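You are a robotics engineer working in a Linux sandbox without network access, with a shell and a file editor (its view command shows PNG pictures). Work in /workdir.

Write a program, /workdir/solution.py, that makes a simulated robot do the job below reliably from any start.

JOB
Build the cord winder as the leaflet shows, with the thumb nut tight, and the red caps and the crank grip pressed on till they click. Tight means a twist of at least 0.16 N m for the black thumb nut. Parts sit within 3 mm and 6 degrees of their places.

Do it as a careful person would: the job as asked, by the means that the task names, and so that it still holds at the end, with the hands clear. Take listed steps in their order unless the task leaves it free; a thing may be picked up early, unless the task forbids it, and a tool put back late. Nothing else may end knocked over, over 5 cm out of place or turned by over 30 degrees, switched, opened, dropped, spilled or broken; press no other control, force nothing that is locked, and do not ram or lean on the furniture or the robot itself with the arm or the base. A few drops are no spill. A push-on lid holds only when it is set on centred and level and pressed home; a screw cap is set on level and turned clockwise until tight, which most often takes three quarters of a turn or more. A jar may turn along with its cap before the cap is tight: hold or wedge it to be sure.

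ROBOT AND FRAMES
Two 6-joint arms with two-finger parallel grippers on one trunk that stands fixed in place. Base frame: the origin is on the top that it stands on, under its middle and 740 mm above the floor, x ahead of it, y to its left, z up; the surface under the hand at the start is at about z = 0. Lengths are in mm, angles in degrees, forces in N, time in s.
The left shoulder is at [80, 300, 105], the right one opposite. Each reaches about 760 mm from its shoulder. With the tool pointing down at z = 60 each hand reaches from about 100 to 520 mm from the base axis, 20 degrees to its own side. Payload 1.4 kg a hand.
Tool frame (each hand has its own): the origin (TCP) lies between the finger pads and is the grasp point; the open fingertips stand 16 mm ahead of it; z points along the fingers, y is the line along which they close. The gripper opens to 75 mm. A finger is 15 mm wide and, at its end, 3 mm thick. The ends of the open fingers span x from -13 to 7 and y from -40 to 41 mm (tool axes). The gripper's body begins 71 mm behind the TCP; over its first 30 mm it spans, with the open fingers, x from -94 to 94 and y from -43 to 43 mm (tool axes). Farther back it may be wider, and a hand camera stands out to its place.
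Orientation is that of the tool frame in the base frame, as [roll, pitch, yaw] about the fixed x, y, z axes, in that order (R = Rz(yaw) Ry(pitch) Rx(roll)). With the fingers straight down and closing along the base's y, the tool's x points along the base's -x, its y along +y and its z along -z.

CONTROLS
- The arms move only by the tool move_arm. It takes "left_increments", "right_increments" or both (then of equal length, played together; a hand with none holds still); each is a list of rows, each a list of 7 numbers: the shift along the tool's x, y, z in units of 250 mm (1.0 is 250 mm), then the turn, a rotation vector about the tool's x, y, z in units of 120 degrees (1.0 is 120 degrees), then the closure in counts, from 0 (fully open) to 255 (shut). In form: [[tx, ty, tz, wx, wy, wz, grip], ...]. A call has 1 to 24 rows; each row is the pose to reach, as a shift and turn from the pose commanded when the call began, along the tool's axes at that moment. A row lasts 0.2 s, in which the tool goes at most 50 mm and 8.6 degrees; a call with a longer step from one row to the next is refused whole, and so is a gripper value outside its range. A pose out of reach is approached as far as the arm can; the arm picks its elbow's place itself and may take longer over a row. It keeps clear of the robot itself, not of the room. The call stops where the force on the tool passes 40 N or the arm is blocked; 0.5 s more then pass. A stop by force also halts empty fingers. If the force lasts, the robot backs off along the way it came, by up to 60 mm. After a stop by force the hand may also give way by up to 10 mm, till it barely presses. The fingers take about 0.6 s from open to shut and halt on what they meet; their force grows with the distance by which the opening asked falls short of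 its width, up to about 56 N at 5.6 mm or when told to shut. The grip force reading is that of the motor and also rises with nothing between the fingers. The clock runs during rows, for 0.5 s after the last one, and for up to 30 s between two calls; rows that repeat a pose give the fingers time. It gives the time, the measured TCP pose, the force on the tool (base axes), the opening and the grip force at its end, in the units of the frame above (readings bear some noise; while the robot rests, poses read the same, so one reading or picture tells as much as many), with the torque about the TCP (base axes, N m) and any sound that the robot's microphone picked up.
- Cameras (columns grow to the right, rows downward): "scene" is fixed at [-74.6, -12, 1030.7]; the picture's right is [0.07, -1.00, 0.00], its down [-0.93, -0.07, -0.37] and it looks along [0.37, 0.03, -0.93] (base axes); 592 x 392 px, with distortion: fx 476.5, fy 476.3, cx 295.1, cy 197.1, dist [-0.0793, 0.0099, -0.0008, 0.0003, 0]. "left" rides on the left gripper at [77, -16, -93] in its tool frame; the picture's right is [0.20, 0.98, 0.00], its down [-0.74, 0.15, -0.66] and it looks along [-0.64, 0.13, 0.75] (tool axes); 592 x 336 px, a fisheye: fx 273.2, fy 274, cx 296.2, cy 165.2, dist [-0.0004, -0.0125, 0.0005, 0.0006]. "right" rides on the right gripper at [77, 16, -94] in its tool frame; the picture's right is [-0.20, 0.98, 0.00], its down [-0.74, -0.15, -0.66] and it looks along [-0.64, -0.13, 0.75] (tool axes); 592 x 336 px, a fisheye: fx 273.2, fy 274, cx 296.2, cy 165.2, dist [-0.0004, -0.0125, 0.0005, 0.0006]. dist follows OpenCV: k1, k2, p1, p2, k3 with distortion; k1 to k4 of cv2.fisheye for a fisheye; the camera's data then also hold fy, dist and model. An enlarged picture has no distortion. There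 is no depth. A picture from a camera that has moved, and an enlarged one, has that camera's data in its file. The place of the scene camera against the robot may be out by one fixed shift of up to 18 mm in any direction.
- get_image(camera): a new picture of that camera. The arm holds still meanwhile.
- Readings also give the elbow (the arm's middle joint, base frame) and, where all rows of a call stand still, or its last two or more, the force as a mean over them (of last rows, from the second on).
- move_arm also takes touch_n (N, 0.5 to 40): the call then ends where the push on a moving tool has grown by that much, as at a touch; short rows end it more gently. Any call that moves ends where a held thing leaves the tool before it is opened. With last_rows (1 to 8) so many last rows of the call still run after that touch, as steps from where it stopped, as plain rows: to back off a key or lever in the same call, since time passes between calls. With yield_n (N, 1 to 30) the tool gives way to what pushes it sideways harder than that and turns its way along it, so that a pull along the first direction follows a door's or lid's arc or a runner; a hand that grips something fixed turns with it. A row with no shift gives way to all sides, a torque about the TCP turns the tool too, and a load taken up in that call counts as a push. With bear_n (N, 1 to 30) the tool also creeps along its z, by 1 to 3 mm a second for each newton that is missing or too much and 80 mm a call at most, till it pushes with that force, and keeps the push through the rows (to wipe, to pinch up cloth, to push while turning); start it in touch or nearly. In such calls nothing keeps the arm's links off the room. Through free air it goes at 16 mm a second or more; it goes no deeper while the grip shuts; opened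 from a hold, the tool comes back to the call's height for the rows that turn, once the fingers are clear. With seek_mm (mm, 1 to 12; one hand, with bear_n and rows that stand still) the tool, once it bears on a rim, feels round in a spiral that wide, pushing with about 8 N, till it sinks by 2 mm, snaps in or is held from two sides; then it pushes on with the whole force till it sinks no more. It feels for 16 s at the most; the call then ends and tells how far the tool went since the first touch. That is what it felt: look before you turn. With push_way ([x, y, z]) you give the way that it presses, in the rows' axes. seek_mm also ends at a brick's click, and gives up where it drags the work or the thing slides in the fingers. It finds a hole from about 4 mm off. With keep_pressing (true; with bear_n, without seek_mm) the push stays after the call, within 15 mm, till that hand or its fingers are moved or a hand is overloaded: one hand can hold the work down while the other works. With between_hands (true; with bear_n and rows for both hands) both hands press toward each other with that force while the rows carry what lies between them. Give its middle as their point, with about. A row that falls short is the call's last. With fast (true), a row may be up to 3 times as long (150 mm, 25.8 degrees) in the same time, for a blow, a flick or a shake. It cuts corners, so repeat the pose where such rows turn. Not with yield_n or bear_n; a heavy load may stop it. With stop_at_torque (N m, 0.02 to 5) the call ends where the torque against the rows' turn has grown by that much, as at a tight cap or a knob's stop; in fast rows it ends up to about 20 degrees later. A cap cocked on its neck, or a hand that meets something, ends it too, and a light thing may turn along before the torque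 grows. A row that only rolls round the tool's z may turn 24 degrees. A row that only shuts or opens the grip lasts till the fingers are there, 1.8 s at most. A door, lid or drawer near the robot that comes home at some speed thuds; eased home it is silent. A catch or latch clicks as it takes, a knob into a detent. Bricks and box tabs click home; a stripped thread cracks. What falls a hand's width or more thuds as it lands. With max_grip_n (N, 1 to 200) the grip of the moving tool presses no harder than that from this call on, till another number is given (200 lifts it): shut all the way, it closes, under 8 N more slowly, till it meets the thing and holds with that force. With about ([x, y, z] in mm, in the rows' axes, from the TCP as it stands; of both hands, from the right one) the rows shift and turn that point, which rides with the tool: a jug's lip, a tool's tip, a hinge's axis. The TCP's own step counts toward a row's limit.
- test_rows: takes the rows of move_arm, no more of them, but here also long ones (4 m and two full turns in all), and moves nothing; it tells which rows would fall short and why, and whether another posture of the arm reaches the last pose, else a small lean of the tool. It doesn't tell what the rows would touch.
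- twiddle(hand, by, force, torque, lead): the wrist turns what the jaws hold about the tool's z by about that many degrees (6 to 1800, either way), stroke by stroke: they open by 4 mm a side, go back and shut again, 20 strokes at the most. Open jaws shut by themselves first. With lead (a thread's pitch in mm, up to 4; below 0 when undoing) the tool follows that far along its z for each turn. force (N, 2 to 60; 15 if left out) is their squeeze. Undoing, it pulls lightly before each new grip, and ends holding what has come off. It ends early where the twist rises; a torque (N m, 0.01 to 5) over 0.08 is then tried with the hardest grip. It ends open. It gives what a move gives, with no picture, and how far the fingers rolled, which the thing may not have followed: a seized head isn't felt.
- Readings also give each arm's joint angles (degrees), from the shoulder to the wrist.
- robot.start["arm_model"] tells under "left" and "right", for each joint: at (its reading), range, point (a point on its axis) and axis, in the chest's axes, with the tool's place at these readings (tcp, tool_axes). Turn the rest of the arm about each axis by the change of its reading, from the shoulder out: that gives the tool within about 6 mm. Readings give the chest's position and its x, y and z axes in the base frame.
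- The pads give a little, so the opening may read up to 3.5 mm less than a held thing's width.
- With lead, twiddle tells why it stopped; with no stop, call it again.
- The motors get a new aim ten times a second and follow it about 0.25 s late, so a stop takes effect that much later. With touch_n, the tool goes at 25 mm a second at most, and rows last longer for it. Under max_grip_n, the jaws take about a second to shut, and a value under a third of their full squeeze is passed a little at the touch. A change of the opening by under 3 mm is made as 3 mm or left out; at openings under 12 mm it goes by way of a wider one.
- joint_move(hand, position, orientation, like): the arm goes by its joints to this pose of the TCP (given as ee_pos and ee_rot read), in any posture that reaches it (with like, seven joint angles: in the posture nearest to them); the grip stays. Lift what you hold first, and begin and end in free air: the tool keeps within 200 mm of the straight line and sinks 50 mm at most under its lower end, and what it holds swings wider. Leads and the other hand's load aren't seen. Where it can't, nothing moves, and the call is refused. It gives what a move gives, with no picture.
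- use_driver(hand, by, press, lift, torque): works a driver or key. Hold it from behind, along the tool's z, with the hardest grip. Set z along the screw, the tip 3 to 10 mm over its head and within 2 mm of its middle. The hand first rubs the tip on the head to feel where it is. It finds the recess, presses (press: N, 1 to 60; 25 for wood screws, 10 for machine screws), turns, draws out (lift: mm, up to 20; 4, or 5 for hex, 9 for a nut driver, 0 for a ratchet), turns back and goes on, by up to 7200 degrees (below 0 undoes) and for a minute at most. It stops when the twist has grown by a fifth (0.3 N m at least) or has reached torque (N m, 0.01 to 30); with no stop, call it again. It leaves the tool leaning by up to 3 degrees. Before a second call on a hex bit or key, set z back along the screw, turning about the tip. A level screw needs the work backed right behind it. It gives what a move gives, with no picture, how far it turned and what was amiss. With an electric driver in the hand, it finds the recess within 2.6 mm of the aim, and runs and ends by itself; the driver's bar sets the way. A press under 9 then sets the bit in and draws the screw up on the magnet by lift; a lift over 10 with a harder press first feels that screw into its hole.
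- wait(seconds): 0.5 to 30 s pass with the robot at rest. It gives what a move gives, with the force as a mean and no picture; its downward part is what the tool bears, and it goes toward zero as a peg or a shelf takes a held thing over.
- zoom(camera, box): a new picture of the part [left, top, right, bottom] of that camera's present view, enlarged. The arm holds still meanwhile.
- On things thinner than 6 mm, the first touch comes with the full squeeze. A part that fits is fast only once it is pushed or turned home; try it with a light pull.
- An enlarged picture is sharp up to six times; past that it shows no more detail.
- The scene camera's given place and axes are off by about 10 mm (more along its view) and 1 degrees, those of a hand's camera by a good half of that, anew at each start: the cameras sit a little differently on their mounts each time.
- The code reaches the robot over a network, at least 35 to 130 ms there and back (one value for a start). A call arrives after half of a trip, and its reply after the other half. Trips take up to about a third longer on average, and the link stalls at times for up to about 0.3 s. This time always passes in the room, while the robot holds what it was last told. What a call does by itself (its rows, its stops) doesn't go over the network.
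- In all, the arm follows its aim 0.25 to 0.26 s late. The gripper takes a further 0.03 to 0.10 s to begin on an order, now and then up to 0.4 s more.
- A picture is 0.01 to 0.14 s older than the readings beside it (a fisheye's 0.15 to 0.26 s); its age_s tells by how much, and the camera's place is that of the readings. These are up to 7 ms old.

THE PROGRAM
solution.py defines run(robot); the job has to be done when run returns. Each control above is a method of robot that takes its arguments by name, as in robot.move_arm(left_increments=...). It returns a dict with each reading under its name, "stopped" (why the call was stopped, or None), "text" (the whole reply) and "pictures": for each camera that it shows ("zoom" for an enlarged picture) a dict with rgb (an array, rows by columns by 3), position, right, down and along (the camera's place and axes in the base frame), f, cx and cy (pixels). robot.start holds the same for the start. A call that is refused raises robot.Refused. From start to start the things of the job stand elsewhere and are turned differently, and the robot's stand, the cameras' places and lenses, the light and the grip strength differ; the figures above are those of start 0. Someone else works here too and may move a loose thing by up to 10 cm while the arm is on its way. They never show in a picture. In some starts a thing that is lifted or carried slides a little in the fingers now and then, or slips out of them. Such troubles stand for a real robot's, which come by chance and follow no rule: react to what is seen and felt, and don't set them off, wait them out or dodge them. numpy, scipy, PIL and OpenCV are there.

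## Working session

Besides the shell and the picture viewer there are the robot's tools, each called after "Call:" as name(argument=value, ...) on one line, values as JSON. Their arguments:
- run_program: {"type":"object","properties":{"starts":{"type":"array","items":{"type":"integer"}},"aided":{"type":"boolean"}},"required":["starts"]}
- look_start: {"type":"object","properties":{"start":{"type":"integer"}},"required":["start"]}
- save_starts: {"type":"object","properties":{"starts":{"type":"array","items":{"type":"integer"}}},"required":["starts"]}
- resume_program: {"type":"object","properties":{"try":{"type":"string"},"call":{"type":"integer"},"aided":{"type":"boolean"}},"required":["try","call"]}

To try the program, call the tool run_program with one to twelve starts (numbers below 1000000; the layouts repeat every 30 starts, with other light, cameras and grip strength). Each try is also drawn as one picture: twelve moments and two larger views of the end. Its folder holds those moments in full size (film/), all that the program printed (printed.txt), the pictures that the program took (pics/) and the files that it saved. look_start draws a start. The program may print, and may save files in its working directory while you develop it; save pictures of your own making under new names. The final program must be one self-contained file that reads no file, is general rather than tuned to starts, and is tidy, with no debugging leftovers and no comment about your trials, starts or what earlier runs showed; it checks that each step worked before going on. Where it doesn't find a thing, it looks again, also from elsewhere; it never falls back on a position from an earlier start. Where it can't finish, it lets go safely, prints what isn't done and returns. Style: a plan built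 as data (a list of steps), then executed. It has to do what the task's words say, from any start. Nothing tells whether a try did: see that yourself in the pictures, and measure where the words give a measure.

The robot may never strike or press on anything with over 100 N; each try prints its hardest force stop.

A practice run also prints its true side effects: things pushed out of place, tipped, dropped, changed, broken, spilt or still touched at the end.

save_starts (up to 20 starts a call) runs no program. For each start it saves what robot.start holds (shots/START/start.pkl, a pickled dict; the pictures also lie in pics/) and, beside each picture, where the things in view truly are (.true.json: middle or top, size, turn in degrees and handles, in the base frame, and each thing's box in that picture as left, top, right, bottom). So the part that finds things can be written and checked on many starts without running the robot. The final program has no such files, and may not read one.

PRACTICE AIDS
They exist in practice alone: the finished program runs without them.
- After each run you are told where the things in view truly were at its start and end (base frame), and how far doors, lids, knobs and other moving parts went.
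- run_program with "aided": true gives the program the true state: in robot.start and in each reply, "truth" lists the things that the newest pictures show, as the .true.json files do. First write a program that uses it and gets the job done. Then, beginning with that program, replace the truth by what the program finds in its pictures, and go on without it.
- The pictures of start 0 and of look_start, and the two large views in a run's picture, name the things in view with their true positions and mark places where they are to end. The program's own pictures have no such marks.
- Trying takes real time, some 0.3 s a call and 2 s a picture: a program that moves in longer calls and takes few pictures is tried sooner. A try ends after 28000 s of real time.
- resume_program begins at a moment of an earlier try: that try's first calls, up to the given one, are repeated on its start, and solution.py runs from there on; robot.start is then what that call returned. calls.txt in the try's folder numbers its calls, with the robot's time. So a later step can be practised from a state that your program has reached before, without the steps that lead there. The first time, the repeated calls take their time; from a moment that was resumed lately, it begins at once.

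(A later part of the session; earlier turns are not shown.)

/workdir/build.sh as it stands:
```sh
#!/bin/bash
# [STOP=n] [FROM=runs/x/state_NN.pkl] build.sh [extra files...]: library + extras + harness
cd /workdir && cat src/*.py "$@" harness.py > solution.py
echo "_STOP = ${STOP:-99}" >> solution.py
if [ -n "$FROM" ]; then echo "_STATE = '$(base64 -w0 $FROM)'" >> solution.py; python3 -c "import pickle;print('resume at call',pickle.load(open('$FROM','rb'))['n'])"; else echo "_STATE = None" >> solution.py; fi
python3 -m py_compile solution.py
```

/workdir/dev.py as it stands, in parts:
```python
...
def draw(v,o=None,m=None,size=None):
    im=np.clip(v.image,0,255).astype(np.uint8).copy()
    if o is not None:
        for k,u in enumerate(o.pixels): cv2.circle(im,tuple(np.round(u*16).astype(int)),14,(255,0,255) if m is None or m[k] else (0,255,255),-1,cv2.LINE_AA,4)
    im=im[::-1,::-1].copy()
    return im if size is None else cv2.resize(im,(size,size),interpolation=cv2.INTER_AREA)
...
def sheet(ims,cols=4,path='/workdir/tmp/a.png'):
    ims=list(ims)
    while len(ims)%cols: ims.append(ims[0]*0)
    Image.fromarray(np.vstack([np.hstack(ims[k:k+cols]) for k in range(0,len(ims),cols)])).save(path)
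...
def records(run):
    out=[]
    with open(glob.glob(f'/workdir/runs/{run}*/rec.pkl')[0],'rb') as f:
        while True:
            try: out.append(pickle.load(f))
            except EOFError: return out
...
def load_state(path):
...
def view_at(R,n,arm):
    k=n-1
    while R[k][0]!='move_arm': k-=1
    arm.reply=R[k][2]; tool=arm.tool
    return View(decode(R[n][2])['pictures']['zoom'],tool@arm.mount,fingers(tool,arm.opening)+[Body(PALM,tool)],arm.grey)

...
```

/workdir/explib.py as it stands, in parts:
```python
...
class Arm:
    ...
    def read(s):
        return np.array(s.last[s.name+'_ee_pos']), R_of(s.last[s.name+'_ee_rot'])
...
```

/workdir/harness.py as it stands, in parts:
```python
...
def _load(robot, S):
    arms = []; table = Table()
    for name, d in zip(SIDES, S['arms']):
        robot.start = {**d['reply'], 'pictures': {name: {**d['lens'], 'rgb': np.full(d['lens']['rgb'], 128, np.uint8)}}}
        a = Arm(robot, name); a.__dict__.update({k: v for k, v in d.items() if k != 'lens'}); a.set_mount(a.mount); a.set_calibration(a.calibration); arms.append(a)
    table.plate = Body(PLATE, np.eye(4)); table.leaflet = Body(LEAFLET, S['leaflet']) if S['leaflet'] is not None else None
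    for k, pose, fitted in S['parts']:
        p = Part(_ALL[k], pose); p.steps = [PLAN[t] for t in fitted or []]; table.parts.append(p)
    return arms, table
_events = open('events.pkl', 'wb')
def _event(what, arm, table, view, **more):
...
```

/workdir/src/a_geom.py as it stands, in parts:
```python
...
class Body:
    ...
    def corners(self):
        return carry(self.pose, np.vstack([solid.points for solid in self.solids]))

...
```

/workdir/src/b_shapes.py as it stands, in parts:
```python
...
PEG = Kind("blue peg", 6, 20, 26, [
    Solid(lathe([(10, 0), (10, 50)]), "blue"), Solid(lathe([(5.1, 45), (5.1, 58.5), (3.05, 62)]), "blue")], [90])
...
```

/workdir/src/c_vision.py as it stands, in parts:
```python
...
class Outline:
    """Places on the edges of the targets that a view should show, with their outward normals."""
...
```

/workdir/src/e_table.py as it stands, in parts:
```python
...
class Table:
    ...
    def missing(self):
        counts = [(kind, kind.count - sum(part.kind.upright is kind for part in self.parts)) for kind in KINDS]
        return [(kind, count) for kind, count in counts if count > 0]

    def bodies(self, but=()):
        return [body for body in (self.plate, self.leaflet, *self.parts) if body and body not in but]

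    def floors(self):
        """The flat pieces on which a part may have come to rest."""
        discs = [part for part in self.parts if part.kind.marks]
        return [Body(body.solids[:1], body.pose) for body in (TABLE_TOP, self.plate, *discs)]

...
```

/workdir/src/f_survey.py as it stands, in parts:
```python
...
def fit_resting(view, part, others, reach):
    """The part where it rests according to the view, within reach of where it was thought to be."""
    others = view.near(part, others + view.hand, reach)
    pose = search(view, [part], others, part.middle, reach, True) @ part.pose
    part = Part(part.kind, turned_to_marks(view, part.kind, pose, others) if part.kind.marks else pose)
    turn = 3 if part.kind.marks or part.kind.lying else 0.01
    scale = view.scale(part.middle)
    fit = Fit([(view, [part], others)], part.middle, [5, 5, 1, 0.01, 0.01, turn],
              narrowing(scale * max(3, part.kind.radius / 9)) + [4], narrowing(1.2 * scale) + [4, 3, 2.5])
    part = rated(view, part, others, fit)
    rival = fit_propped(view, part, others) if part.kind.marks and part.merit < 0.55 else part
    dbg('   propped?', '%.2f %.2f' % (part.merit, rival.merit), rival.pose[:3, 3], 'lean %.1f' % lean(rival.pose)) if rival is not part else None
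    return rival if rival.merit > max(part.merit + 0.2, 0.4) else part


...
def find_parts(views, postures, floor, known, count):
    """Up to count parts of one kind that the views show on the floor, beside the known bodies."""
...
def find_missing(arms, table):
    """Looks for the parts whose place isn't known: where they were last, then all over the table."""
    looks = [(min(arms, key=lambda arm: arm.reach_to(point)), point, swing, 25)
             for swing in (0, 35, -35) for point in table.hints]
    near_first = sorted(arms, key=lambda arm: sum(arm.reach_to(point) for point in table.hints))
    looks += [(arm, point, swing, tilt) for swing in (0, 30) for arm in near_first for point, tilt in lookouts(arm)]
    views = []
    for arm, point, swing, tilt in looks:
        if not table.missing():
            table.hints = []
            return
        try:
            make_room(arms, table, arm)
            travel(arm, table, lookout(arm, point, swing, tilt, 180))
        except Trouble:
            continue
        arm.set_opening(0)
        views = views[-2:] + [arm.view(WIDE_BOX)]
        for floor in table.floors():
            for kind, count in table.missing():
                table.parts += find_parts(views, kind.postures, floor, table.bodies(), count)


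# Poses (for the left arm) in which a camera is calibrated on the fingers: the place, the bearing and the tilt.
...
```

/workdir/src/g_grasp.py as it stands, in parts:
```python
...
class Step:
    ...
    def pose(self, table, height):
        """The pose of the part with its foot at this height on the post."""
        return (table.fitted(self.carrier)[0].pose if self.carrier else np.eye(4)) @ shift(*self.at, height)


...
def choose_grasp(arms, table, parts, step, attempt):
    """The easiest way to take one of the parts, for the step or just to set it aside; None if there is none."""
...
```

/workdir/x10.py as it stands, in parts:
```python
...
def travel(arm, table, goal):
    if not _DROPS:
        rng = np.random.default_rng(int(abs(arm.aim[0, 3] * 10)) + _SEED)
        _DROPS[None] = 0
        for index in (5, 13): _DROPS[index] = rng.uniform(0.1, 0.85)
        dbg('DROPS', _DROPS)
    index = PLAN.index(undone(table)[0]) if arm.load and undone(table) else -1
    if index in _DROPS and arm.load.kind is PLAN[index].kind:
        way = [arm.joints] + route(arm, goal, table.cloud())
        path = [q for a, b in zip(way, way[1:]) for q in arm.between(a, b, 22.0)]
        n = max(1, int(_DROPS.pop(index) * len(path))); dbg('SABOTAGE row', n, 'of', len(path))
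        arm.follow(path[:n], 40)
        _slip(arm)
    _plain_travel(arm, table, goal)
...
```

```bash
cd /workdir && python3 - <<'E'
p='src/f_survey.py'; s=open(p).read()
s=s.replace('''    return rival if rival.merit > max(part.merit + 0.2, 0.4) else part
''','''    return rival if rival.merit > max(part.merit + 0.2, 0.4) and rival.pose[2, 3] > -5 else part
''')
s=s.replace('''        for floor in table.floors():
            for kind, count in table.missing():
                table.parts += find_parts(views, kind.postures, floor, table.bodies(), count)
''','''        for kind, count in table.missing():
            finds = [find_parts(views, kind.postures, floor, table.bodies(), count) for floor in table.floors()]
            table.parts += max(finds, key=lambda parts: sum(part.merit for part in parts))
''')
open(p,'w').write(s)
E
cat > t33.py <<'E'
exec(open('/workdir/dev.py').read())
R=records('053_start172'); arms,table=load_state('runs/053_start172/state_06.pkl')
arm=arms[0]; v=view_at(R,259,arm)
for floor in table.floors():
    print('floor',floor.corners()[:,2].max()); f=find_parts([v],PEG.postures,floor,table.bodies(),1)
    if f and floor.corners()[:,2].max()>30: keep=f
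table.parts+=keep
g=choose_grasp(arms,table,keep,None,0); print(g and (g.arm.name,g.tilt,g.pick_bearing,g.rating))
sheet([draw(v,Outline(v,keep,[]))],1)
E
python3 t33.py
```

```text
floor 0.0
blue peg 0.19 [ 75. -63.   0.] [ 84.42 -67.5 ] 0.31 lying -42
blue peg 0.12 [ 81. -72.   0.] [ 47.9  -18.56] 0.11 
floor 15.099999999995802
blue peg 0.18 [ 52.1 -37.   15.1] [20.14 15.18] 0.34 
floor 7.669474401605742
floor 38.4
blue peg 0.27 [15.  13.  38.4] [29.98  1.89] 0.42 lying 138
('left', 20, np.float64(317.9842645890898), np.float64(-18.05808960349807))
```

View /workdir/tmp/a.png

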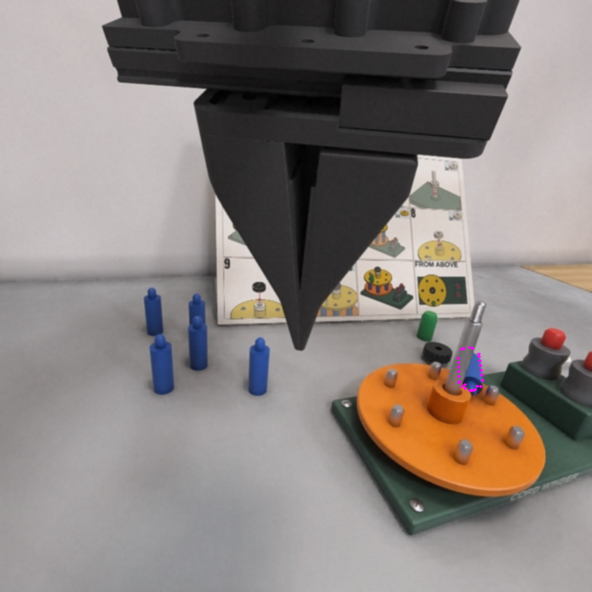

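```bash
cd /workdir && sed -i "s/^    return arms, table\n_events//" harness.py && python3 - <<'E'
s=open('/workdir/harness.py').read()
s=s.replace("    return arms, table\n_events","    table.hints = S.get('hints', [])\n    return arms, table\n_events")
open('/workdir/harness.py','w').write(s)
E
STOP=8 FROM=runs/053_start172/state_06.pkl ./build.sh
```

```text
resume at call 256
```

Call:
resume_program(try="053_start172", call=256)

```text
start 172: the program ran to its end; ended at 426 s after 78 calls; force stops 0; side effects: none; picture: runs/054_start172/film.png
truly, at the start (base frame, mm): orange disc middle [305.0, 242.0, 16.0], turned -125.0 degrees; yellow disc middle [275.0, -341.0, 14.0], turned -79.0 degrees; white ring middle [439.0, 55.0, 5.0], turned -99.0 degrees; white ring middle [446.0, -34.0, 5.0], turned -121.0 degrees; blue peg middle [564.0, 183.0, 31.0], turned -104.0 degrees; blue peg middle [468.0, 224.0, 31.0], turned -83.0 degrees; blue peg middle [401.0, 111.0, 31.0], turned -99.0 degrees; blue peg middle [589.0, 234.0, 31.0], turned -68.0 degrees; blue peg middle [445.0, 132.0, 31.0], turned -101.0 degrees; blue peg middle [501.0, 187.0, 31.0], turned -94.0 degrees; grey roller middle [421.0, -227.0, 15.0], turned -69.0 degrees; grey roller middle [405.0, -286.0, 15.0], turned -80.0 degrees; black thumb nut middle [452.0, -106.0, 9.0], turned -114.0 degrees; green crank grip middle [506.0, -131.0, 20.0], turned -74.0 degrees; red cap middle [472.0, -316.0, 8.0], turned -116.0 degrees; red cap middle [530.0, -338.0, 8.0], turned -61.0 degrees
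truly, at the end (base frame, mm): orange disc middle [333.0, -5.0, 46.0], turned -150.0 degrees; yellow disc middle [275.0, -341.0, 14.0], turned -79.0 degrees; white ring middle [333.0, -6.0, 25.0], turned -113.0 degrees; white ring middle [413.0, -278.0, 5.0], turned -153.0 degrees; blue peg middle [564.0, 183.0, 31.0], turned -104.0 degrees; blue peg middle [378.0, -31.0, 69.0], turned -100.0 degrees; blue peg middle [405.0, 320.0, 10.0], turned -87.0 degrees; blue peg middle [589.0, 234.0, 31.0], turned -68.0 degrees; blue peg middle [333.0, -57.0, 69.0], turned -141.0 degrees; blue peg middle [501.0, 187.0, 31.0], turned -94.0 degrees; grey roller middle [312.0, -145.0, 61.0], turned -68.0 degrees; grey roller middle [354.0, -145.0, 61.0], turned -54.0 degrees; black thumb nut middle [452.0, -106.0, 9.0], turned -114.0 degrees; green crank grip middle [506.0, -131.0, 20.0], turned -74.0 degrees; red cap middle [354.0, -145.0, 85.0], turned -85.0 degrees; red cap middle [312.0, -145.0, 85.0], turned -36.0 degrees
blue peg 1: the blue peg had to be moved to get a good hold of it
```

```bash
cd /workdir && sed -i 's/rng.uniform(0.1, 0.85)/rng.uniform(0.55, 1.0)/' x10.py && STOP=14 ./build.sh x10.py
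```

```text
(no output)
```

Call:
run_program(starts=[179,180,181,182,183,184,185,186,187], aided=true)

```text
start 179: the program ran to its end; ended at 343 s after 300 calls; force stops 0; side effects: none; picture: runs/055_start179/film.png
truly, at the start (base frame, mm): orange disc middle [287.0, 206.0, 16.0], turned -73.0 degrees; yellow disc middle [264.0, -348.0, 14.0], turned -121.0 degrees; white ring middle [455.0, 75.0, 5.0], turned -73.0 degrees; white ring middle [448.0, 17.0, 5.0], turned -64.0 degrees; blue peg middle [457.0, 240.0, 31.0], turned -108.0 degrees; blue peg middle [457.0, 186.0, 31.0], turned -94.0 degrees; blue peg middle [448.0, 124.0, 31.0], turned -59.0 degrees; blue peg middle [519.0, 237.0, 31.0], turned -105.0 degrees; blue peg middle [575.0, 191.0, 31.0], turned -71.0 degrees; blue peg middle [506.0, 42.0, 31.0], turned -100.0 degrees; grey roller middle [504.0, -190.0, 15.0], turned -86.0 degrees; grey roller middle [424.0, -330.0, 15.0], turned -127.0 degrees; black thumb nut middle [480.0, -111.0, 9.0], turned -84.0 degrees; green crank grip middle [430.0, -213.0, 20.0], turned -68.0 degrees; red cap middle [497.0, -259.0, 8.0], turned -122.0 degrees; red cap middle [432.0, -275.0, 8.0], turned -114.0 degrees
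truly, at the end (base frame, mm): orange disc middle [325.0, 167.0, 16.0], turned 88.0 degrees; yellow disc middle [264.0, -348.0, 14.0], turned -121.0 degrees; white ring middle [455.0, 75.0, 5.0], turned -73.0 degrees; white ring middle [333.0, -5.0, 25.0], turned -79.0 degrees; blue peg middle [457.0, 240.0, 31.0], turned -108.0 degrees; blue peg middle [457.0, 186.0, 31.0], turned -94.0 degrees; blue peg middle [448.0, 124.0, 31.0], turned -59.0 degrees; blue peg middle [519.0, 237.0, 31.0], turned -105.0 degrees; blue peg middle [575.0, 191.0, 31.0], turned -71.0 degrees; blue peg middle [506.0, 42.0, 31.0], turned -100.0 degrees; grey roller middle [312.0, -145.0, 61.0], turned -86.0 degrees; grey roller middle [354.0, -145.0, 61.0], turned -94.0 degrees; black thumb nut middle [480.0, -111.0, 9.0], turned -84.0 degrees; green crank grip middle [430.0, -213.0, 20.0], turned -68.0 degrees; red cap middle [312.0, -145.0, 85.0], turned -96.0 degrees; red cap middle [354.0, -145.0, 85.0], turned -89.0 degrees
orange disc: the held thing left the tool (practice)
orange disc: the left hand didn't get hold of the orange disc
orange disc: the left hand didn't get hold of the orange disc
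orange disc: the left hand didn't get hold of the orange disc
orange disc: the left hand didn't get hold of the orange disc
orange disc: the left hand didn't get hold of the orange disc
orange disc: the left hand didn't get hold of the orange disc
orange disc: the left hand didn't get hold of the orange disc
orange disc: the left hand didn't get hold of the orange disc
orange disc: the left hand didn't get hold of the orange disc
Not done: orange disc, blue peg 1, blue peg 2, blue peg 3, blue peg 4, blue peg 5, blue peg 6, all pegs upright, yellow disc, upper white ring, thumb nut on the shaft, thumb nut tight, green crank grip, crank to the front

start 180: the program ran to its end; ended at 534 s after 413 calls; force stops 0; side effects: none; picture: runs/055_start180/film.png
truly, at the start (base frame, mm): orange disc middle [220.0, 218.0, 16.0], turned -95.0 degrees; yellow disc middle [274.0, -310.0, 14.0], turned -92.0 degrees; white ring middle [504.0, 40.0, 5.0], turned -77.0 degrees; white ring middle [461.0, -28.0, 5.0], turned -55.0 degrees; blue peg middle [336.0, 276.0, 31.0], turned -78.0 degrees; blue peg middle [398.0, 213.0, 31.0], turned -121.0 degrees; blue peg middle [463.0, 133.0, 31.0], turned -80.0 degrees; blue peg middle [529.0, 298.0, 31.0], turned -121.0 degrees; blue peg middle [468.0, 241.0, 31.0], turned -53.0 degrees; blue peg middle [410.0, 148.0, 31.0], turned -58.0 degrees; grey roller middle [446.0, -265.0, 15.0], turned -83.0 degrees; grey roller middle [469.0, -324.0, 15.0], turned -93.0 degrees; black thumb nut middle [450.0, -116.0, 9.0], turned -111.0 degrees; green crank grip middle [506.0, -93.0, 20.0], turned -108.0 degrees; red cap middle [415.0, -338.0, 8.0], turned -60.0 degrees; red cap middle [530.0, -189.0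, 8.0], turned -108.0 degrees
truly, at the end (base frame, mm): orange disc middle [295.0, 103.0, 17.0], turned 158.0 degrees; yellow disc middle [274.0, -310.0, 14.0], turned -92.0 degrees; white ring middle [504.0, 40.0, 5.0], turned -77.0 degrees; white ring middle [333.0, -5.0, 25.0], turned -74.0 degrees; blue peg middle [336.0, 276.0, 31.0], turned -78.0 degrees; blue peg middle [398.0, 213.0, 31.0], turned -121.0 degrees; blue peg middle [463.0, 133.0, 31.0], turned -80.0 degrees; blue peg middle [529.0, 298.0, 31.0], turned -121.0 degrees; blue peg middle [468.0, 241.0, 31.0], turned -53.0 degrees; blue peg middle [410.0, 148.0, 31.0], turned -58.0 degrees; grey roller middle [354.0, -145.0, 61.0], turned -59.0 degrees; grey roller middle [312.0, -145.0, 61.0], turned -77.0 degrees; black thumb nut middle [450.0, -116.0, 9.0], turned -111.0 degrees; green crank grip middle [506.0, -93.0, 20.0], turned -108.0 degrees; red cap middle [354.0, -145.0, 85.0], turned -26.0 degrees; red cap middle [312.0, -145.0, 85.0], turned -88.0 degrees
orange disc: the held thing left the tool (practice)
orange disc: the orange disc isn't where it was
orange disc: the orange disc isn't where it was
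orange disc: the orange disc isn't where it was
orange disc: the orange disc isn't where it was
orange disc: the orange disc isn't where it was
orange disc: the left hand didn't get hold of the orange disc
orange disc: the left hand didn't get hold of the orange disc
orange disc: the left hand didn't get hold of the orange disc
orange disc: the left hand didn't get hold of the orange disc
Not done: orange disc, blue peg 1, blue peg 2, blue peg 3, blue peg 4, blue peg 5, blue peg 6, all pegs upright, yellow disc, upper white ring, thumb nut on the shaft, thumb nut tight, green crank grip, crank to the front

start 181: the program ran to its end; ended at 578 s after 468 calls; force stops 0; side effects: none; picture: runs/055_start181/film.png
truly, at the start (base frame, mm): orange disc middle [265.0, 194.0, 16.0], turned -121.0 degrees; yellow disc middle [295.0, -356.0, 14.0], turned -118.0 degrees; white ring middle [453.0, 38.0, 5.0], turned -93.0 degrees; white ring middle [487.0, -32.0, 5.0], turned -94.0 degrees; blue peg middle [434.0, 299.0, 31.0], turned -120.0 degrees; blue peg middle [445.0, 181.0, 31.0], turned -87.0 degrees; blue peg middle [451.0, 97.0, 31.0], turned -126.0 degrees; blue peg middle [408.0, 223.0, 31.0], turned -111.0 degrees; blue peg middle [402.0, 137.0, 31.0], turned -61.0 degrees; blue peg middle [498.0, 124.0, 31.0], turned -111.0 degrees; grey roller middle [466.0, -229.0, 15.0], turned -112.0 degrees; grey roller middle [466.0, -291.0, 15.0], turned -100.0 degrees; black thumb nut middle [452.0, -87.0, 9.0], turned -75.0 degrees; green crank grip middle [426.0, -172.0, 20.0], turned -86.0 degrees; red cap middle [466.0, -176.0, 8.0], turned -117.0 degrees; red cap middle [525.0, -324.0, 8.0], turned -124.0 degrees
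truly, at the end (base frame, mm): orange disc middle [333.0, -5.0, 46.0], turned -89.0 degrees; yellow disc middle [333.0, -5.0, 102.0], turned -89.0 degrees; white ring middle [333.0, -5.0, 25.0], turned -81.0 degrees; white ring middle [519.0, 7.0, 5.0], turned -95.0 degrees; blue peg middle [333.0, -57.0, 69.0], turned 168.0 degrees; blue peg middle [288.0, -32.0, 69.0], turned -123.0 degrees; blue peg middle [331.0, 47.0, 69.0], turned -121.0 degrees; blue peg middle [378.0, -30.0, 69.0], turned -103.0 degrees; blue peg middle [377.0, 22.0, 69.0], turned -106.0 degrees; blue peg middle [287.0, 20.0, 69.0], turned -122.0 degrees; grey roller middle [312.0, -145.0, 61.0], turned -111.0 degrees; grey roller middle [354.0, -145.0, 61.0], turned -75.0 degrees; black thumb nut middle [514.0, -49.0, 9.0], turned -103.0 degrees; green crank grip middle [389.0, -322.0, 20.0], turned 121.0 degrees; red cap middle [354.0, -145.0, 85.0], turned -107.0 degrees; red cap middle [312.0, -145.0, 85.0], turned -91.0 degrees
orange disc: the held thing left the tool (practice)
orange disc: the orange disc isn't where it was
orange disc: the orange disc isn't where it was
orange disc: the orange disc has been moved
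yellow disc: the held thing left the tool (practice)

start 182: the program ran to its end; ended at 466 s after 346 calls; force stops 0; side effects: none; picture: runs/055_start182/film.png
truly, at the start (base frame, mm): orange disc middle [251.0, 225.0, 16.0], turned -124.0 degrees; yellow disc middle [229.0, -284.0, 14.0], turned -117.0 degrees; white ring middle [498.0, 31.0, 5.0], turned -93.0 degrees; white ring middle [443.0, 12.0, 5.0], turned -56.0 degrees; blue peg middle [388.0, 246.0, 31.0], turned -112.0 degrees; blue peg middle [402.0, 109.0, 31.0], turned -86.0 degrees; blue peg middle [518.0, 84.0, 31.0], turned -78.0 degrees; blue peg middle [455.0, 307.0, 31.0], turned -102.0 degrees; blue peg middle [466.0, 238.0, 31.0], turned -52.0 degrees; blue peg middle [404.0, 160.0, 31.0], turned -93.0 degrees; grey roller middle [382.0, -270.0, 15.0], turned -54.0 degrees; grey roller middle [400.0, -378.0, 15.0], turned -78.0 degrees; black thumb nut middle [438.0, -112.0, 9.0], turned -90.0 degrees; green crank grip middle [522.0, -39.0, 20.0], turned -66.0 degrees; red cap middle [579.0, -236.0, 8.0], turned -103.0 degrees; red cap middle [457.0, -293.0, 8.0], turned -78.0 degrees
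truly, at the end (base frame, mm): orange disc middle [351.0, 45.0, 90.0], turned -136.0 degrees; yellow disc middle [229.0, -284.0, 14.0], turned -117.0 degrees; white ring middle [498.0, 31.0, 5.0], turned -93.0 degrees; white ring middle [333.0, -5.0, 25.0], turned -67.0 degrees; blue peg middle [388.0, 246.0, 31.0], turned -112.0 degrees; blue peg middle [402.0, 109.0, 31.0], turned -86.0 degrees; blue peg middle [518.0, 84.0, 31.0], turned -78.0 degrees; blue peg middle [455.0, 307.0, 31.0], turned -102.0 degrees; blue peg middle [466.0, 238.0, 31.0], turned -52.0 degrees; blue peg middle [404.0, 160.0, 31.0], turned -93.0 degrees; grey roller middle [312.0, -145.0, 61.0], turned -56.0 degrees; grey roller middle [354.0, -145.0, 61.0], turned -46.0 degrees; black thumb nut middle [438.0, -112.0, 9.0], turned -90.0 degrees; green crank grip middle [522.0, -39.0, 20.0], turned -66.0 degrees; red cap middle [312.0, -145.0, 85.0], turned -99.0 degrees; red cap middle [354.0, -145.0, 85.0], turned -50.0 degrees
grey roller 1: the grey roller isn't where it was
orange disc: the held thing left the tool (practice)
orange disc: the orange disc isn't where it was
orange disc: the orange disc isn't where it was
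orange disc: the orange disc isn't where it was
orange disc: the orange disc isn't where it was
orange disc: the orange disc isn't where it was
orange disc: the orange disc isn't where it was
orange disc: the orange disc isn't where it was
orange disc: the orange disc isn't where it was
orange disc: the orange disc isn't where it was
Not done: orange disc, blue peg 1, blue peg 2, blue peg 3, blue peg 4, blue peg 5, blue peg 6, all pegs upright, yellow disc, upper white ring, thumb nut on the shaft, thumb nut tight, green crank grip, crank to the front

start 183: the program ran to its end; ended at 619 s after 486 calls; force stops 0; side effects: none; picture: runs/055_start183/film.png
truly, at the start (base frame, mm): orange disc middle [305.0, 232.0, 16.0], turned -71.0 degrees; yellow disc middle [264.0, -313.0, 14.0], turned -104.0 degrees; white ring middle [505.0, 41.0, 5.0], turned -77.0 degrees; white ring middle [459.0, -36.0, 5.0], turned -69.0 degrees; blue peg middle [445.0, 257.0, 31.0], turned -69.0 degrees; blue peg middle [464.0, 182.0, 31.0], turned -79.0 degrees; blue peg middle [353.0, 108.0, 31.0], turned -89.0 degrees; blue peg middle [435.0, 315.0, 31.0], turned -118.0 degrees; blue peg middle [449.0, 140.0, 31.0], turned -120.0 degrees; blue peg middle [490.0, 143.0, 31.0], turned -79.0 degrees; grey roller middle [404.0, -234.0, 15.0], turned -107.0 degrees; grey roller middle [574.0, -259.0, 15.0], turned -58.0 degrees; black thumb nut middle [489.0, -100.0, 9.0], turned -56.0 degrees; green crank grip middle [506.0, -31.0, 20.0], turned -94.0 degrees; red cap middle [451.0, -171.0, 8.0], turned -114.0 degrees; red cap middle [519.0, -336.0, 8.0], turned -86.0 degrees
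truly, at the end (base frame, mm): orange disc middle [332.0, -5.0, 46.0], turned -94.0 degrees; yellow disc middle [333.0, -5.0, 102.0], turned -34.0 degrees; white ring middle [505.0, 43.0, 5.0], turned -77.0 degrees; white ring middle [333.0, -5.0, 25.0], turned -63.0 degrees; blue peg middle [329.0, -57.0, 69.0], turned -88.0 degrees; blue peg middle [286.0, -28.0, 69.0], turned -111.0 degrees; blue peg middle [289.0, 24.0, 69.0], turned -65.0 degrees; blue peg middle [375.0, -34.0, 69.0], turned -137.0 degrees; blue peg middle [379.0, 17.0, 69.0], turned 178.0 degrees; blue peg middle [336.0, 47.0, 69.0], turned -84.0 degrees; grey roller middle [354.0, -145.0, 61.0], turned -89.0 degrees; grey roller middle [312.0, -145.0, 61.0], turned -51.0 degrees; black thumb nut middle [502.0, -113.0, 9.0], turned -94.0 degrees; green crank grip middle [543.0, -34.0, 20.0], turned -102.0 degrees; red cap middle [354.0, -145.0, 85.0], turned -106.0 degrees; red cap middle [312.0, -145.0, 85.0], turned -49.0 degrees
orange disc: the held thing left the tool (practice)
blue peg 1: the blue peg has been moved
blue peg 2: the blue peg doesn't rest as it seemed to
blue peg 6: the blue peg had to be moved to get a good hold of it
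blue peg 6: the blue peg had to be moved to get a good hold of it
yellow disc: the held thing left the tool (practice)

start 184: the program ran to its end; ended at 534 s after 422 calls; force stops 0; side effects: none; picture: runs/055_start184/film.png
truly, at the start (base frame, mm): orange disc middle [197.0, 175.0, 16.0], turned -97.0 degrees; yellow disc middle [294.0, -293.0, 14.0], turned -108.0 degrees; white ring middle [449.0, 38.0, 5.0], turned -81.0 degrees; white ring middle [488.0, -32.0, 5.0], turned -126.0 degrees; blue peg middle [365.0, 146.0, 31.0], turned -65.0 degrees; blue peg middle [418.0, 227.0, 31.0], turned -90.0 degrees; blue peg middle [404.0, 117.0, 31.0], turned -87.0 degrees; blue peg middle [520.0, 272.0, 31.0], turned -85.0 degrees; blue peg middle [511.0, 232.0, 31.0], turned -124.0 degrees; blue peg middle [473.0, 156.0, 31.0], turned -58.0 degrees; grey roller middle [523.0, -128.0, 15.0], turned -54.0 degrees; grey roller middle [464.0, -265.0, 15.0], turned -77.0 degrees; black thumb nut middle [461.0, -102.0, 9.0], turned -66.0 degrees; green crank grip middle [466.0, -184.0, 20.0], turned -95.0 degrees; red cap middle [550.0, -269.0, 8.0], turned -96.0 degrees; red cap middle [555.0, -231.0, 8.0], turned -104.0 degrees
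truly, at the end (base frame, mm): orange disc middle [333.0, -5.0, 46.0], turned -152.0 degrees; yellow disc middle [333.0, -5.0, 102.0], turned -92.0 degrees; white ring middle [333.0, -5.0, 25.0], turned -94.0 degrees; white ring middle [488.0, -32.0, 5.0], turned -126.0 degrees; blue peg middle [377.0, -32.0, 69.0], turned -49.0 degrees; blue peg middle [331.0, -57.0, 69.0], turned -143.0 degrees; blue peg middle [378.0, 20.0, 69.0], turned -132.0 degrees; blue peg middle [288.0, 23.0, 69.0], turned -114.0 degrees; blue peg middle [334.0, 47.0, 69.0], turned -144.0 degrees; blue peg middle [287.0, -29.0, 69.0], turned -95.0 degrees; grey roller middle [312.0, -145.0, 61.0], turned -63.0 degrees; grey roller middle [354.0, -145.0, 61.0], turned -63.0 degrees; black thumb nut middle [461.0, -102.0, 9.0], turned -66.0 degrees; green crank grip middle [537.0, -180.0, 20.0], turned 144.0 degrees; red cap middle [354.0, -145.0, 85.0], turned -72.0 degrees; red cap middle [312.0, -145.0, 85.0], turned -80.0 degrees
orange disc: the held thing left the tool (practice)
yellow disc: the held thing left the tool (practice)

start 185: the program ran to its end; ended at 536 s after 454 calls; force stops 0; side effects: none; picture: runs/055_start185/film.png
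truly, at the start (base frame, mm): orange disc middle [197.0, 149.0, 16.0], turned -118.0 degrees; yellow disc middle [225.0, -338.0, 14.0], turned -115.0 degrees; white ring middle [441.0, 75.0, 5.0], turned -109.0 degrees; white ring middle [461.0, 21.0, 5.0], turned -77.0 degrees; blue peg middle [548.0, 200.0, 31.0], turned -104.0 degrees; blue peg middle [398.0, 163.0, 31.0], turned -69.0 degrees; blue peg middle [514.0, 26.0, 31.0], turned -83.0 degrees; blue peg middle [432.0, 270.0, 31.0], turned -63.0 degrees; blue peg middle [461.0, 163.0, 31.0], turned -78.0 degrees; blue peg middle [400.0, 212.0, 31.0], turned -118.0 degrees; grey roller middle [461.0, -226.0, 15.0], turned -90.0 degrees; grey roller middle [375.0, -350.0, 15.0], turned -103.0 degrees; black thumb nut middle [474.0, -84.0, 9.0], turned -111.0 degrees; green crank grip middle [395.0, -260.0, 20.0], turned -103.0 degrees; red cap middle [540.0, -247.0, 8.0], turned -120.0 degrees; red cap middle [425.0, -392.0, 8.0], turned -53.0 degrees
truly, at the end (base frame, mm): orange disc middle [333.0, -5.0, 46.0], turned -150.0 degrees; yellow disc middle [333.0, -5.0, 102.0], turned -90.0 degrees; white ring middle [441.0, 75.0, 5.0], turned -109.0 degrees; white ring middle [333.0, -5.0, 25.0], turned -116.0 degrees; blue peg middle [332.0, 47.0, 69.0], turned -117.0 degrees; blue peg middle [333.0, -57.0, 69.0], turned -110.0 degrees; blue peg middle [288.0, 21.0, 69.0], turned -82.0 degrees; blue peg middle [377.0, 21.0, 69.0], turned -130.0 degrees; blue peg middle [288.0, -31.0, 69.0], turned -115.0 degrees; blue peg middle [378.0, -31.0, 69.0], turned -110.0 degrees; grey roller middle [312.0, -145.0, 61.0], turned -78.0 degrees; grey roller middle [354.0, -145.0, 61.0], turned -69.0 degrees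; black thumb nut middle [474.0, -84.0, 9.0], turned -111.0 degrees; red cap middle [312.0, -145.0, 85.0], turned -97.0 degrees; red cap middle [354.0, -145.0, 85.0], turned -15.0 degrees; leaflet middle [672.0, -57.0, 133.0], turned -90.0 degrees
orange disc: the held thing left the tool (practice)
yellow disc: the held thing left the tool (practice)

start 186: the program ran to its end; ended at 582 s after 481 calls; force stops 0; side effects: none; picture: runs/055_start186/film.png
truly, at the start (base frame, mm): orange disc middle [276.0, 236.0, 16.0], turned -72.0 degrees; yellow disc middle [312.0, -354.0, 14.0], turned -82.0 degrees; white ring middle [475.0, 44.0, 5.0], turned -81.0 degrees; white ring middle [492.0, -15.0, 5.0], turned -76.0 degrees; blue peg middle [436.0, 245.0, 31.0], turned -95.0 degrees; blue peg middle [412.0, 202.0, 31.0], turned -74.0 degrees; blue peg middle [374.0, 106.0, 31.0], turned -116.0 degrees; blue peg middle [402.0, 330.0, 31.0], turned -100.0 degrees; blue peg middle [469.0, 127.0, 31.0], turned -84.0 degrees; blue peg middle [514.0, 92.0, 31.0], turned -69.0 degrees; grey roller middle [443.0, -234.0, 15.0], turned -109.0 degrees; grey roller middle [573.0, -203.0, 15.0], turned -66.0 degrees; black thumb nut middle [466.0, -84.0, 9.0], turned -121.0 degrees; green crank grip middle [454.0, -176.0, 20.0], turned -117.0 degrees; red cap middle [443.0, -325.0, 8.0], turned -76.0 degrees; red cap middle [511.0, -226.0, 8.0], turned -68.0 degrees
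truly, at the end (base frame, mm): orange disc middle [333.0, -5.0, 46.0], turned -89.0 degrees; yellow disc middle [333.0, -5.0, 102.0], turned -29.0 degrees; white ring middle [333.0, -5.0, 25.0], turned -100.0 degrees; white ring middle [492.0, -15.0, 5.0], turned -76.0 degrees; blue peg middle [377.0, 22.0, 69.0], turned -157.0 degrees; blue peg middle [333.0, -57.0, 69.0], turned -80.0 degrees; blue peg middle [287.0, 20.0, 69.0], turned 94.0 degrees; blue peg middle [378.0, -30.0, 69.0], turned -110.0 degrees; blue peg middle [288.0, -32.0, 69.0], turned -115.0 degrees; blue peg middle [332.0, 47.0, 69.0], turned -68.0 degrees; grey roller middle [354.0, -145.0, 61.0], turned -90.0 degrees; grey roller middle [312.0, -145.0, 61.0], turned -92.0 degrees; black thumb nut middle [466.0, -84.0, 9.0], turned -121.0 degrees; green crank grip middle [454.0, -176.0, 20.0], turned -117.0 degrees; red cap middle [354.0, -145.0, 85.0], turned -43.0 degrees; leaflet middle [650.0, 56.0, 133.0], turned -92.0 degrees
orange disc: the held thing left the tool (practice)
blue peg 2: the blue peg isn't where it was
blue peg 6: the blue peg had to be moved to get a good hold of it
blue peg 6: the blue peg had to be moved to get a good hold of it
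yellow disc: the right arm was stopped: stopped in row 8 (right hand): the held thing left the tool; the commanded pose is now the measured one

start 187: the program ran to its end; ended at 597 s after 476 calls; force stops 0; side effects: none; picture: runs/055_start187/film.png
truly, at the start (base frame, mm): orange disc middle [230.0, 218.0, 16.0], turned -119.0 degrees; yellow disc middle [254.0, -323.0, 14.0], turned -57.0 degrees; white ring middle [463.0, 82.0, 5.0], turned -100.0 degrees; white ring middle [438.0, 28.0, 5.0], turned -69.0 degrees; blue peg middle [382.0, 240.0, 31.0], turned -80.0 degrees; blue peg middle [377.0, 185.0, 31.0], turned -121.0 degrees; blue peg middle [366.0, 125.0, 31.0], turned -86.0 degrees; blue peg middle [550.0, 237.0, 31.0], turned -79.0 degrees; blue peg middle [508.0, 226.0, 31.0], turned -86.0 degrees; blue peg middle [450.0, 133.0, 31.0], turned -91.0 degrees; grey roller middle [406.0, -243.0, 15.0], turned -126.0 degrees; grey roller middle [438.0, -314.0, 15.0], turned -113.0 degrees; black thumb nut middle [480.0, -76.0, 9.0], turned -100.0 degrees; green crank grip middle [464.0, -126.0, 20.0], turned -90.0 degrees; red cap middle [480.0, -244.0, 8.0], turned -58.0 degrees; red cap middle [385.0, -305.0, 8.0], turned -105.0 degrees
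truly, at the end (base frame, mm): orange disc middle [333.0, -5.0, 46.0], turned -154.0 degrees; yellow disc middle [333.0, -5.0, 102.0], turned 26.0 degrees; white ring middle [502.0, 32.0, 5.0], turned -176.0 degrees; white ring middle [333.0, -5.0, 25.0], turned -82.0 degrees; blue peg middle [376.0, -34.0, 69.0], turned -103.0 degrees; blue peg middle [329.0, -57.0, 69.0], turned -172.0 degrees; blue peg middle [289.0, 24.0, 69.0], turned 62.0 degrees; blue peg middle [336.0, 47.0, 69.0], turned -96.0 degrees; blue peg middle [286.0, -28.0, 69.0], turned -138.0 degrees; blue peg middle [379.0, 18.0, 69.0], turned -156.0 degrees; grey roller middle [354.0, -145.0, 61.0], turned -108.0 degrees; grey roller middle [312.0, -145.0, 61.0], turned -96.0 degrees; black thumb nut middle [480.0, -76.0, 9.0], turned -100.0 degrees; green crank grip middle [464.0, -126.0, 20.0], turned -90.0 degrees; red cap middle [312.0, -145.0, 85.0], turned -36.0 degrees; red cap middle [354.0, -145.0, 85.0], turned -76.0 degrees
orange disc: the held thing left the tool (practice)
blue peg 1: the blue peg isn't where it was
blue peg 3: the white ring isn't where it was
blue peg 6: the blue peg had to be moved to get a good hold of it
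blue peg 6: the blue peg had to be moved to get a good hold of it
yellow disc: the held thing left the tool (practice)
```

```bash
cd /workdir; for d in runs/055_*; do echo "== $d"; grep -E "SABOTAGE|TRUTH|propped|TROUBLE|ASIDE|STOPPED" $d/out.txt | cut -c1-220 | uniq | awk 'NR<=24'; done
```

```text
== runs/055_start179
[181 217]    propped? 0.34 0.36 [-44.44 265.77  -0.38] lean 1.1
[185 221] SABOTAGE row 14 of 16
[186 225] SABOTAGE orange disc [  0.77  93.57 154.9 ]
[190 229] TRUTH []
[190 229] TROUBLE the held thing left the tool (practice) 
[194 232]    propped? 0.05 0.51 [ -8.87 225.35  23.32] lean 0.2
[198 235]    propped? 0.48 0.49 [ -8.32 226.81  24.11] lean 0.0
[200 237]    propped? 0.44 0.48 [ -8.33 226.8   22.75] lean 0.4
[203 241] TROUBLE the left hand didn't get hold of the orange disc 
[206 244]    propped? 0.08 0.48 [ -8.07 226.62  22.91] lean 0.2
[210 248]    propped? 0.53 0.52 [ -8.64 226.88  23.62] lean 0.3
[212 250]    propped? 0.48 0.29 [ -8.09 224.35  23.85] lean 1.1
[215 254] TROUBLE the left hand didn't get hold of the orange disc 
[218 257]    propped? 0.09 0.49 [ -8.24 227.05  22.85] lean 0.3
[222 260]    propped? 0.52 0.50 [ -8.49 226.85  23.76] lean 0.3
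[224 262]    propped? 0.47 0.46 [ -9.34 225.55  23.78] lean 0.2
[227 266] TROUBLE the left hand didn't get hold of the orange disc 
[230 269]    propped? 0.09 0.48 [ -8.46 226.74  22.75] lean 0.3
[234 272]    propped? 0.49 0.49 [ -8.58 226.28  23.72] lean 0.4
[236 274]    propped? 0.47 0.46 [ -9.13 225.47  23.93] lean 0.3
[239 279] TROUBLE the left hand didn't get hold of the orange disc 
[242 282]    propped? 0.08 0.48 [ -8.52 226.03  22.77] lean 0.3
[246 285]    propped? 0.50 0.49 [ -8.76 226.59  23.58] lean 0.1
[248 287]    propped? 0.52 0.50 [ -8.72 227.16  23.68] lean 0.1
== runs/055_start180
[193 226] SABOTAGE row 15 of 16
[194 230] SABOTAGE orange disc [ -3.6   77.45 160.05]
[198 234] TRUTH [('orange disc', array([14., 87., 90.]), 80)]
[198 234] TROUBLE the held thing left the tool (practice) 
[202 237]    propped? 0.05 0.48 [10.14 61.   89.95] lean 59.7
[202 237]    propped? 0.04 0.51 [10.77 60.45 89.39] lean 59.7
[213 242] TROUBLE the orange disc isn't where it was 
[216 247]    propped? 0.05 0.34 [  6.42  71.11 102.66] lean 30.9
[216 247]    propped? 0.06 0.34 [  6.42  71.11 102.66] lean 30.9
[216 247]    propped? 0.08 0.34 [  6.42  71.11 102.66] lean 30.9
[216 247]    propped? 0.02 0.34 [  6.42  71.11 102.66] lean 30.9
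[216 247]    propped? 0.02 0.31 [  6.47  71.09 102.59] lean 30.9
[219 251]    propped? 0.06 0.34 [  6.42  71.11 102.66] lean 30.9
[219 251]    propped? 0.00 0.05 [ 48.48 112.88 111.88] lean 50.2
[219 251]    propped? -0.01 0.31 [  6.47  71.09 102.59] lean 30.9
[219 251]    propped? 0.07 0.05 [ 48.48 112.88 111.88] lean 50.2
[219 251]    propped? 0.01 0.01 [ 22.48 106.59  80.16] lean 76.9
[219 251]    propped? 0.02 0.31 [  6.47  71.09 102.59] lean 30.9
[222 256]    propped? 0.02 0.35 [ 14.57  75.87 108.49] lean 7.1
[222 256]    propped? 0.05 0.34 [  6.42  71.11 102.66] lean 30.9
[222 256]    propped? -0.05 0.05 [ 48.48 112.88 111.88] lean 50.2
[222 256]    propped? 0.04 0.35 [ 14.57  75.87 108.49] lean 7.1
[222 256]    propped? 0.03 0.34 [  6.42  71.11 102.66] lean 30.9
[222 256]    propped? 0.01 0.31 [  6.47  71.09 102.59] lean 30.9
== runs/055_start181
[190 228]    propped? 0.37 0.39 [-64.89 253.27   0.36] lean 0.9
[194 232] SABOTAGE row 15 of 16
[195 236] SABOTAGE orange disc [ -2.    72.75 157.99]
[199 240] TRUTH [('orange disc', array([-2., 88., 90.]), 82)]
[199 240] TROUBLE the held thing left the tool (practice) 
[203 243]    propped? 0.09 0.52 [ 6.48 68.72 93.91] lean 43.0
[203 243]    propped? 0.06 0.58 [ 6.39 68.82 94.05] lean 42.7
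[211 247] TROUBLE the orange disc isn't where it was 
[214 250]    propped? 0.10 0.39 [ 10.46  61.01 103.71] lean 23.6
[214 250]    propped? 0.20 0.38 [ 10.39  61.07 103.91] lean 23.7
[214 250]    propped? 0.06 0.38 [ 10.39  61.07 103.91] lean 23.7
[214 250]    propped? 0.02 0.37 [ 10.53  60.99 103.61] lean 23.6
[214 250]    propped? 0.07 0.37 [ 10.53  60.99 103.61] lean 23.6
[214 250]    propped? 0.05 0.37 [ 10.53  60.99 103.61] lean 23.6
[214 250]    propped? 0.06 0.37 [ 10.53  60.99 103.61] lean 23.6
[214 250]    propped? 0.01 0.37 [ 10.53  60.99 103.61] lean 23.6
[217 255]    propped? 0.10 0.39 [ 10.46  61.01 103.71] lean 23.6
[217 255]    propped? 0.03 0.37 [ 9.02 55.82 96.94] lean 51.8
[217 255]    propped? -0.01 0.37 [ 9.02 55.82 96.94] lean 51.8
[217 255]    propped? 0.02 0.37 [ 10.53  60.99 103.61] lean 23.6
[217 255]    propped? 0.04 0.37 [ 9.02 55.82 96.94] lean 51.8
[217 255]    propped? 0.07 0.38 [ 10.39  61.07 103.91] lean 23.7
[217 255]    propped? 0.04 0.37 [ 10.53  60.99 103.61] lean 23.6
[217 255]    propped? 0.06 0.15 [75.92 51.78 25.49] lean 39.7
== runs/055_start182
[61 70] TROUBLE the grey roller isn't where it was 
[199 239] SABOTAGE row 15 of 17
[200 243] SABOTAGE orange disc [  0.32  93.83 159.55]
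[204 247] TRUTH [('orange disc', array([-3., 85., 90.]), 79)]
[204 247] TROUBLE the held thing left the tool (practice) 
[208 250]    propped? 0.07 0.51 [-5.16 59.37 90.22] lean 56.3
[208 250]    propped? 0.10 0.51 [-5.16 59.37 90.22] lean 56.3
[213 255] TROUBLE the orange disc isn't where it was 
[216 260]    propped? 0.08 0.37 [-2.97 54.94 99.2 ] lean 37.0
[216 260]    propped? 0.03 0.37 [-2.97 54.94 99.2 ] lean 37.0
[216 260]    propped? 0.02 0.37 [-2.97 54.94 99.2 ] lean 37.0
[216 260]    propped? 0.05 0.37 [-2.97 54.94 99.2 ] lean 37.0
[216 260]    propped? 0.00 0.34 [-2.02 54.47 98.4 ] lean 37.3
[219 264]    propped? 0.07 0.37 [-2.97 54.94 99.2 ] lean 37.0
[219 264]    propped? 0.04 0.04 [13.21 29.9  65.33] lean 18.3
[219 264]    propped? -0.01 0.04 [13.21 29.9  65.33] lean 18.3
[219 264]    propped? 0.04 0.37 [-2.97 54.94 99.2 ] lean 37.0
[219 264]    propped? 0.08 0.34 [-2.02 54.47 98.4 ] lean 37.3
[219 264]    propped? 0.09 0.03 [13.21 29.9  65.33] lean 18.3
[219 264]    propped? 0.02 0.37 [-2.97 54.94 99.2 ] lean 37.0
[219 264]    propped? 0.04 0.04 [13.21 29.9  65.33] lean 18.3
[219 264]    propped? 0.00 0.03 [13.49 31.06 61.36] lean 24.6
[219 264]    propped? 0.04 0.37 [-2.97 54.94 99.2 ] lean 37.0
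[222 270]    propped? -0.02 0.39 [  5.74  60.2  102.18] lean 16.3
== runs/055_start183
[173 211] ASIDE blue peg left [ 22.51 167.36] tilt 20 rating 0.0
[198 242] SABOTAGE row 9 of 17
[199 245] SABOTAGE orange disc [  2.41 214.2  135.71]
[203 249] TRUTH [('orange disc', array([ 36., 210.,  30.]), 11), ('blue peg', array([ 95., 186.,  10.]), 89)]
[203 249] TROUBLE the held thing left the tool (practice) 
[207 252]    propped? 0.03 0.64 [ 39.55 206.81  13.72] lean 8.2
[214 256]    propped? 0.48 0.70 [ 39.89 208.44  14.43] lean 10.4
[216 258]    propped? 0.40 0.65 [ 40.12 208.42  14.33] lean 10.4
[243 294] TROUBLE the blue peg has been moved 
[279 338] TROUBLE the blue peg doesn't rest as it seemed to 
[373 463] ASIDE blue peg left [103.13 183.64] tilt 20 rating -12.0
[387 485] TROUBLE the blue peg had to be moved to get a good hold of it 
[387 485] ASIDE blue peg left [ 64.59 364.8 ] tilt 45 rating -1.8
[404 516] TROUBLE the blue peg had to be moved to get a good hold of it 
[440 562] SABOTAGE row 17 of 20
[441 567] SABOTAGE yellow disc [ 14.95  -8.76 154.3 ]
[445 571] TRUTH [('yellow disc', array([129.,  28.,  34.]), 16)]
[445 571] TROUBLE the held thing left the tool (practice) 
[449 574]    propped? 0.14 0.44 [230.65  64.66 -44.85] lean 11.0
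[449 574]    propped? 0.10 0.44 [230.65  64.66 -44.85] lean 11.0
[452 577]    propped? 0.13 0.79 [125.69  29.24  19.92] lean 16.1
[452 577]    propped? 0.23 0.44 [230.65  64.66 -44.85] lean 11.0
[452 577]    propped? 0.10 0.44 [230.65  64.66 -44.85] lean 11.0
[452 577]    propped? 0.12 0.79 [125.69  29.24  19.92] lean 16.1
== runs/055_start184
[58 61]    propped? 0.46 0.50 [-136.93  235.24   -1.23] lean 0.4
[198 241] SABOTAGE row 9 of 16
[199 244] SABOTAGE orange disc [-78.15 160.22 147.12]
[203 248] TRUTH [('orange disc', array([-81., 167.,  26.]), 8)]
[203 248] TROUBLE the held thing left the tool (practice) 
[207 251]    propped? 0.36 0.65 [-79.79 165.36   9.26] lean 7.7
[213 256]    propped? 0.51 0.66 [-78.98 166.11  10.7 ] lean 7.8
[379 479] SABOTAGE row 13 of 19
[380 483] SABOTAGE yellow disc [ 20.24 -68.58 143.9 ]
[384 488] TRUTH [('yellow disc', array([ 103., -146.,   37.]), 18)]
[384 488] TROUBLE the held thing left the tool (practice) 
[388 490]    propped? 0.10 0.81 [ 101.58 -143.25   22.11] lean 18.3
== runs/055_start185
[60 62]    propped? 0.45 0.53 [-137.    208.42   -2.39] lean 0.2
[194 230]    propped? 0.51 0.71 [-135.89  209.06   -0.39] lean 0.4
[196 231]    propped? 0.33 0.36 [-133.93  209.06   -1.31] lean 1.1
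[200 236] SABOTAGE row 10 of 16
[201 239] SABOTAGE orange disc [-66.34 128.22 146.35]
[205 243] TRUTH [('orange disc', array([-92., 137.,  27.]), 9)]
[205 243] TROUBLE the held thing left the tool (practice) 
[209 246]    propped? 0.32 0.55 [-88.28 133.74  10.75] lean 7.3
[209 246]    propped? 0.15 0.55 [-88.28 133.74  10.75] lean 7.3
[213 249]    propped? 0.34 0.71 [-89.2  135.31  11.54] lean 8.8
[409 488] SABOTAGE row 15 of 21
[410 492] SABOTAGE yellow disc [  2.85 -78.29 149.27]
[414 497] TRUTH [('yellow disc', array([-148.,  -80.,   14.]), 0)]
[414 497] TROUBLE the held thing left the tool (practice) 
== runs/055_start186
[182 219] ASIDE blue peg left [ 43.25 166.1 ] tilt 20 rating 0.0
[207 247] SABOTAGE row 9 of 16
[208 250] SABOTAGE orange disc [ -7.41 201.81 135.5 ]
[212 253] TRUTH [('orange disc', array([ -6., 208.,  16.]), 0), ('blue peg', array([ 92., 186.,  10.]), 90)]
[212 253] TROUBLE the held thing left the tool (practice) 
[279 333] TROUBLE the blue peg isn't where it was 
[363 449] ASIDE blue peg left [ 96.38 191.52] tilt 20 rating -16.5
[391 475] TROUBLE the blue peg had to be moved to get a good hold of it 
[395 475] ASIDE blue peg left [ 64.93 334.04] tilt 45 rating -3.4
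[409 495] TROUBLE the blue peg had to be moved to get a good hold of it 
[444 541] SABOTAGE row 16 of 24
[445 544] STOPPED stopped in row 8 (right hand): the held thing left the tool; the commanded pose is now the measured one 0.0 snap [  10.81 -244.05  132.78] 
[445 544] TROUBLE the right arm was stopped: stopped in row 8 (right hand): the held thing left the tool; the commanded pose is now the measured one 
== runs/055_start187
[185 218]    propped? 0.33 0.37 [-100.68  279.42   -0.23] lean 1.0
[189 222] SABOTAGE row 11 of 17
[190 226] SABOTAGE orange disc [-26.95 157.34 144.49]
[194 229] TRUTH [('orange disc', array([-43., 187.,  25.]), 7), ('blue peg', array([113., 178.,  10.]), 90)]
[194 229] TROUBLE the held thing left the tool (practice) 
[198 232]    propped? 0.32 0.72 [-43.6  184.41   8.44] lean 7.0
[204 237]    propped? 0.55 0.68 [-42.75 184.69   9.44] lean 7.1
[227 268] TROUBLE the blue peg isn't where it was 
[292 351] TROUBLE the white ring isn't where it was 
[364 445] ASIDE blue peg left [119.65 178.07] tilt 20 rating -12.1
[378 467] TROUBLE the blue peg had to be moved to get a good hold of it 
[378 467] ASIDE blue peg left [ 49.54 273.6 ] tilt 45 rating -4.9
[394 496] TROUBLE the blue peg had to be moved to get a good hold of it 
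[436 548] SABOTAGE row 20 of 21
[437 553] SABOTAGE yellow disc [  3.76  34.21 158.78]
[441 557] TRUTH [('yellow disc', array([ 26., -20.,  81.]), 52)]
[441 557] TROUBLE the held thing left the tool (practice) 
[445 560]    propped? 0.04 0.74 [22.85 -8.42 71.9 ] lean 52.0
[445 560]    propped? 0.07 0.74 [22.85 -8.42 71.9 ] lean 52.0
[445 560]    propped? 0.10 0.74 [22.85 -8.42 71.9 ] lean 52.0
[449 565]    propped? 0.18 0.33 [20.13 -9.28 74.59] lean 51.9
```

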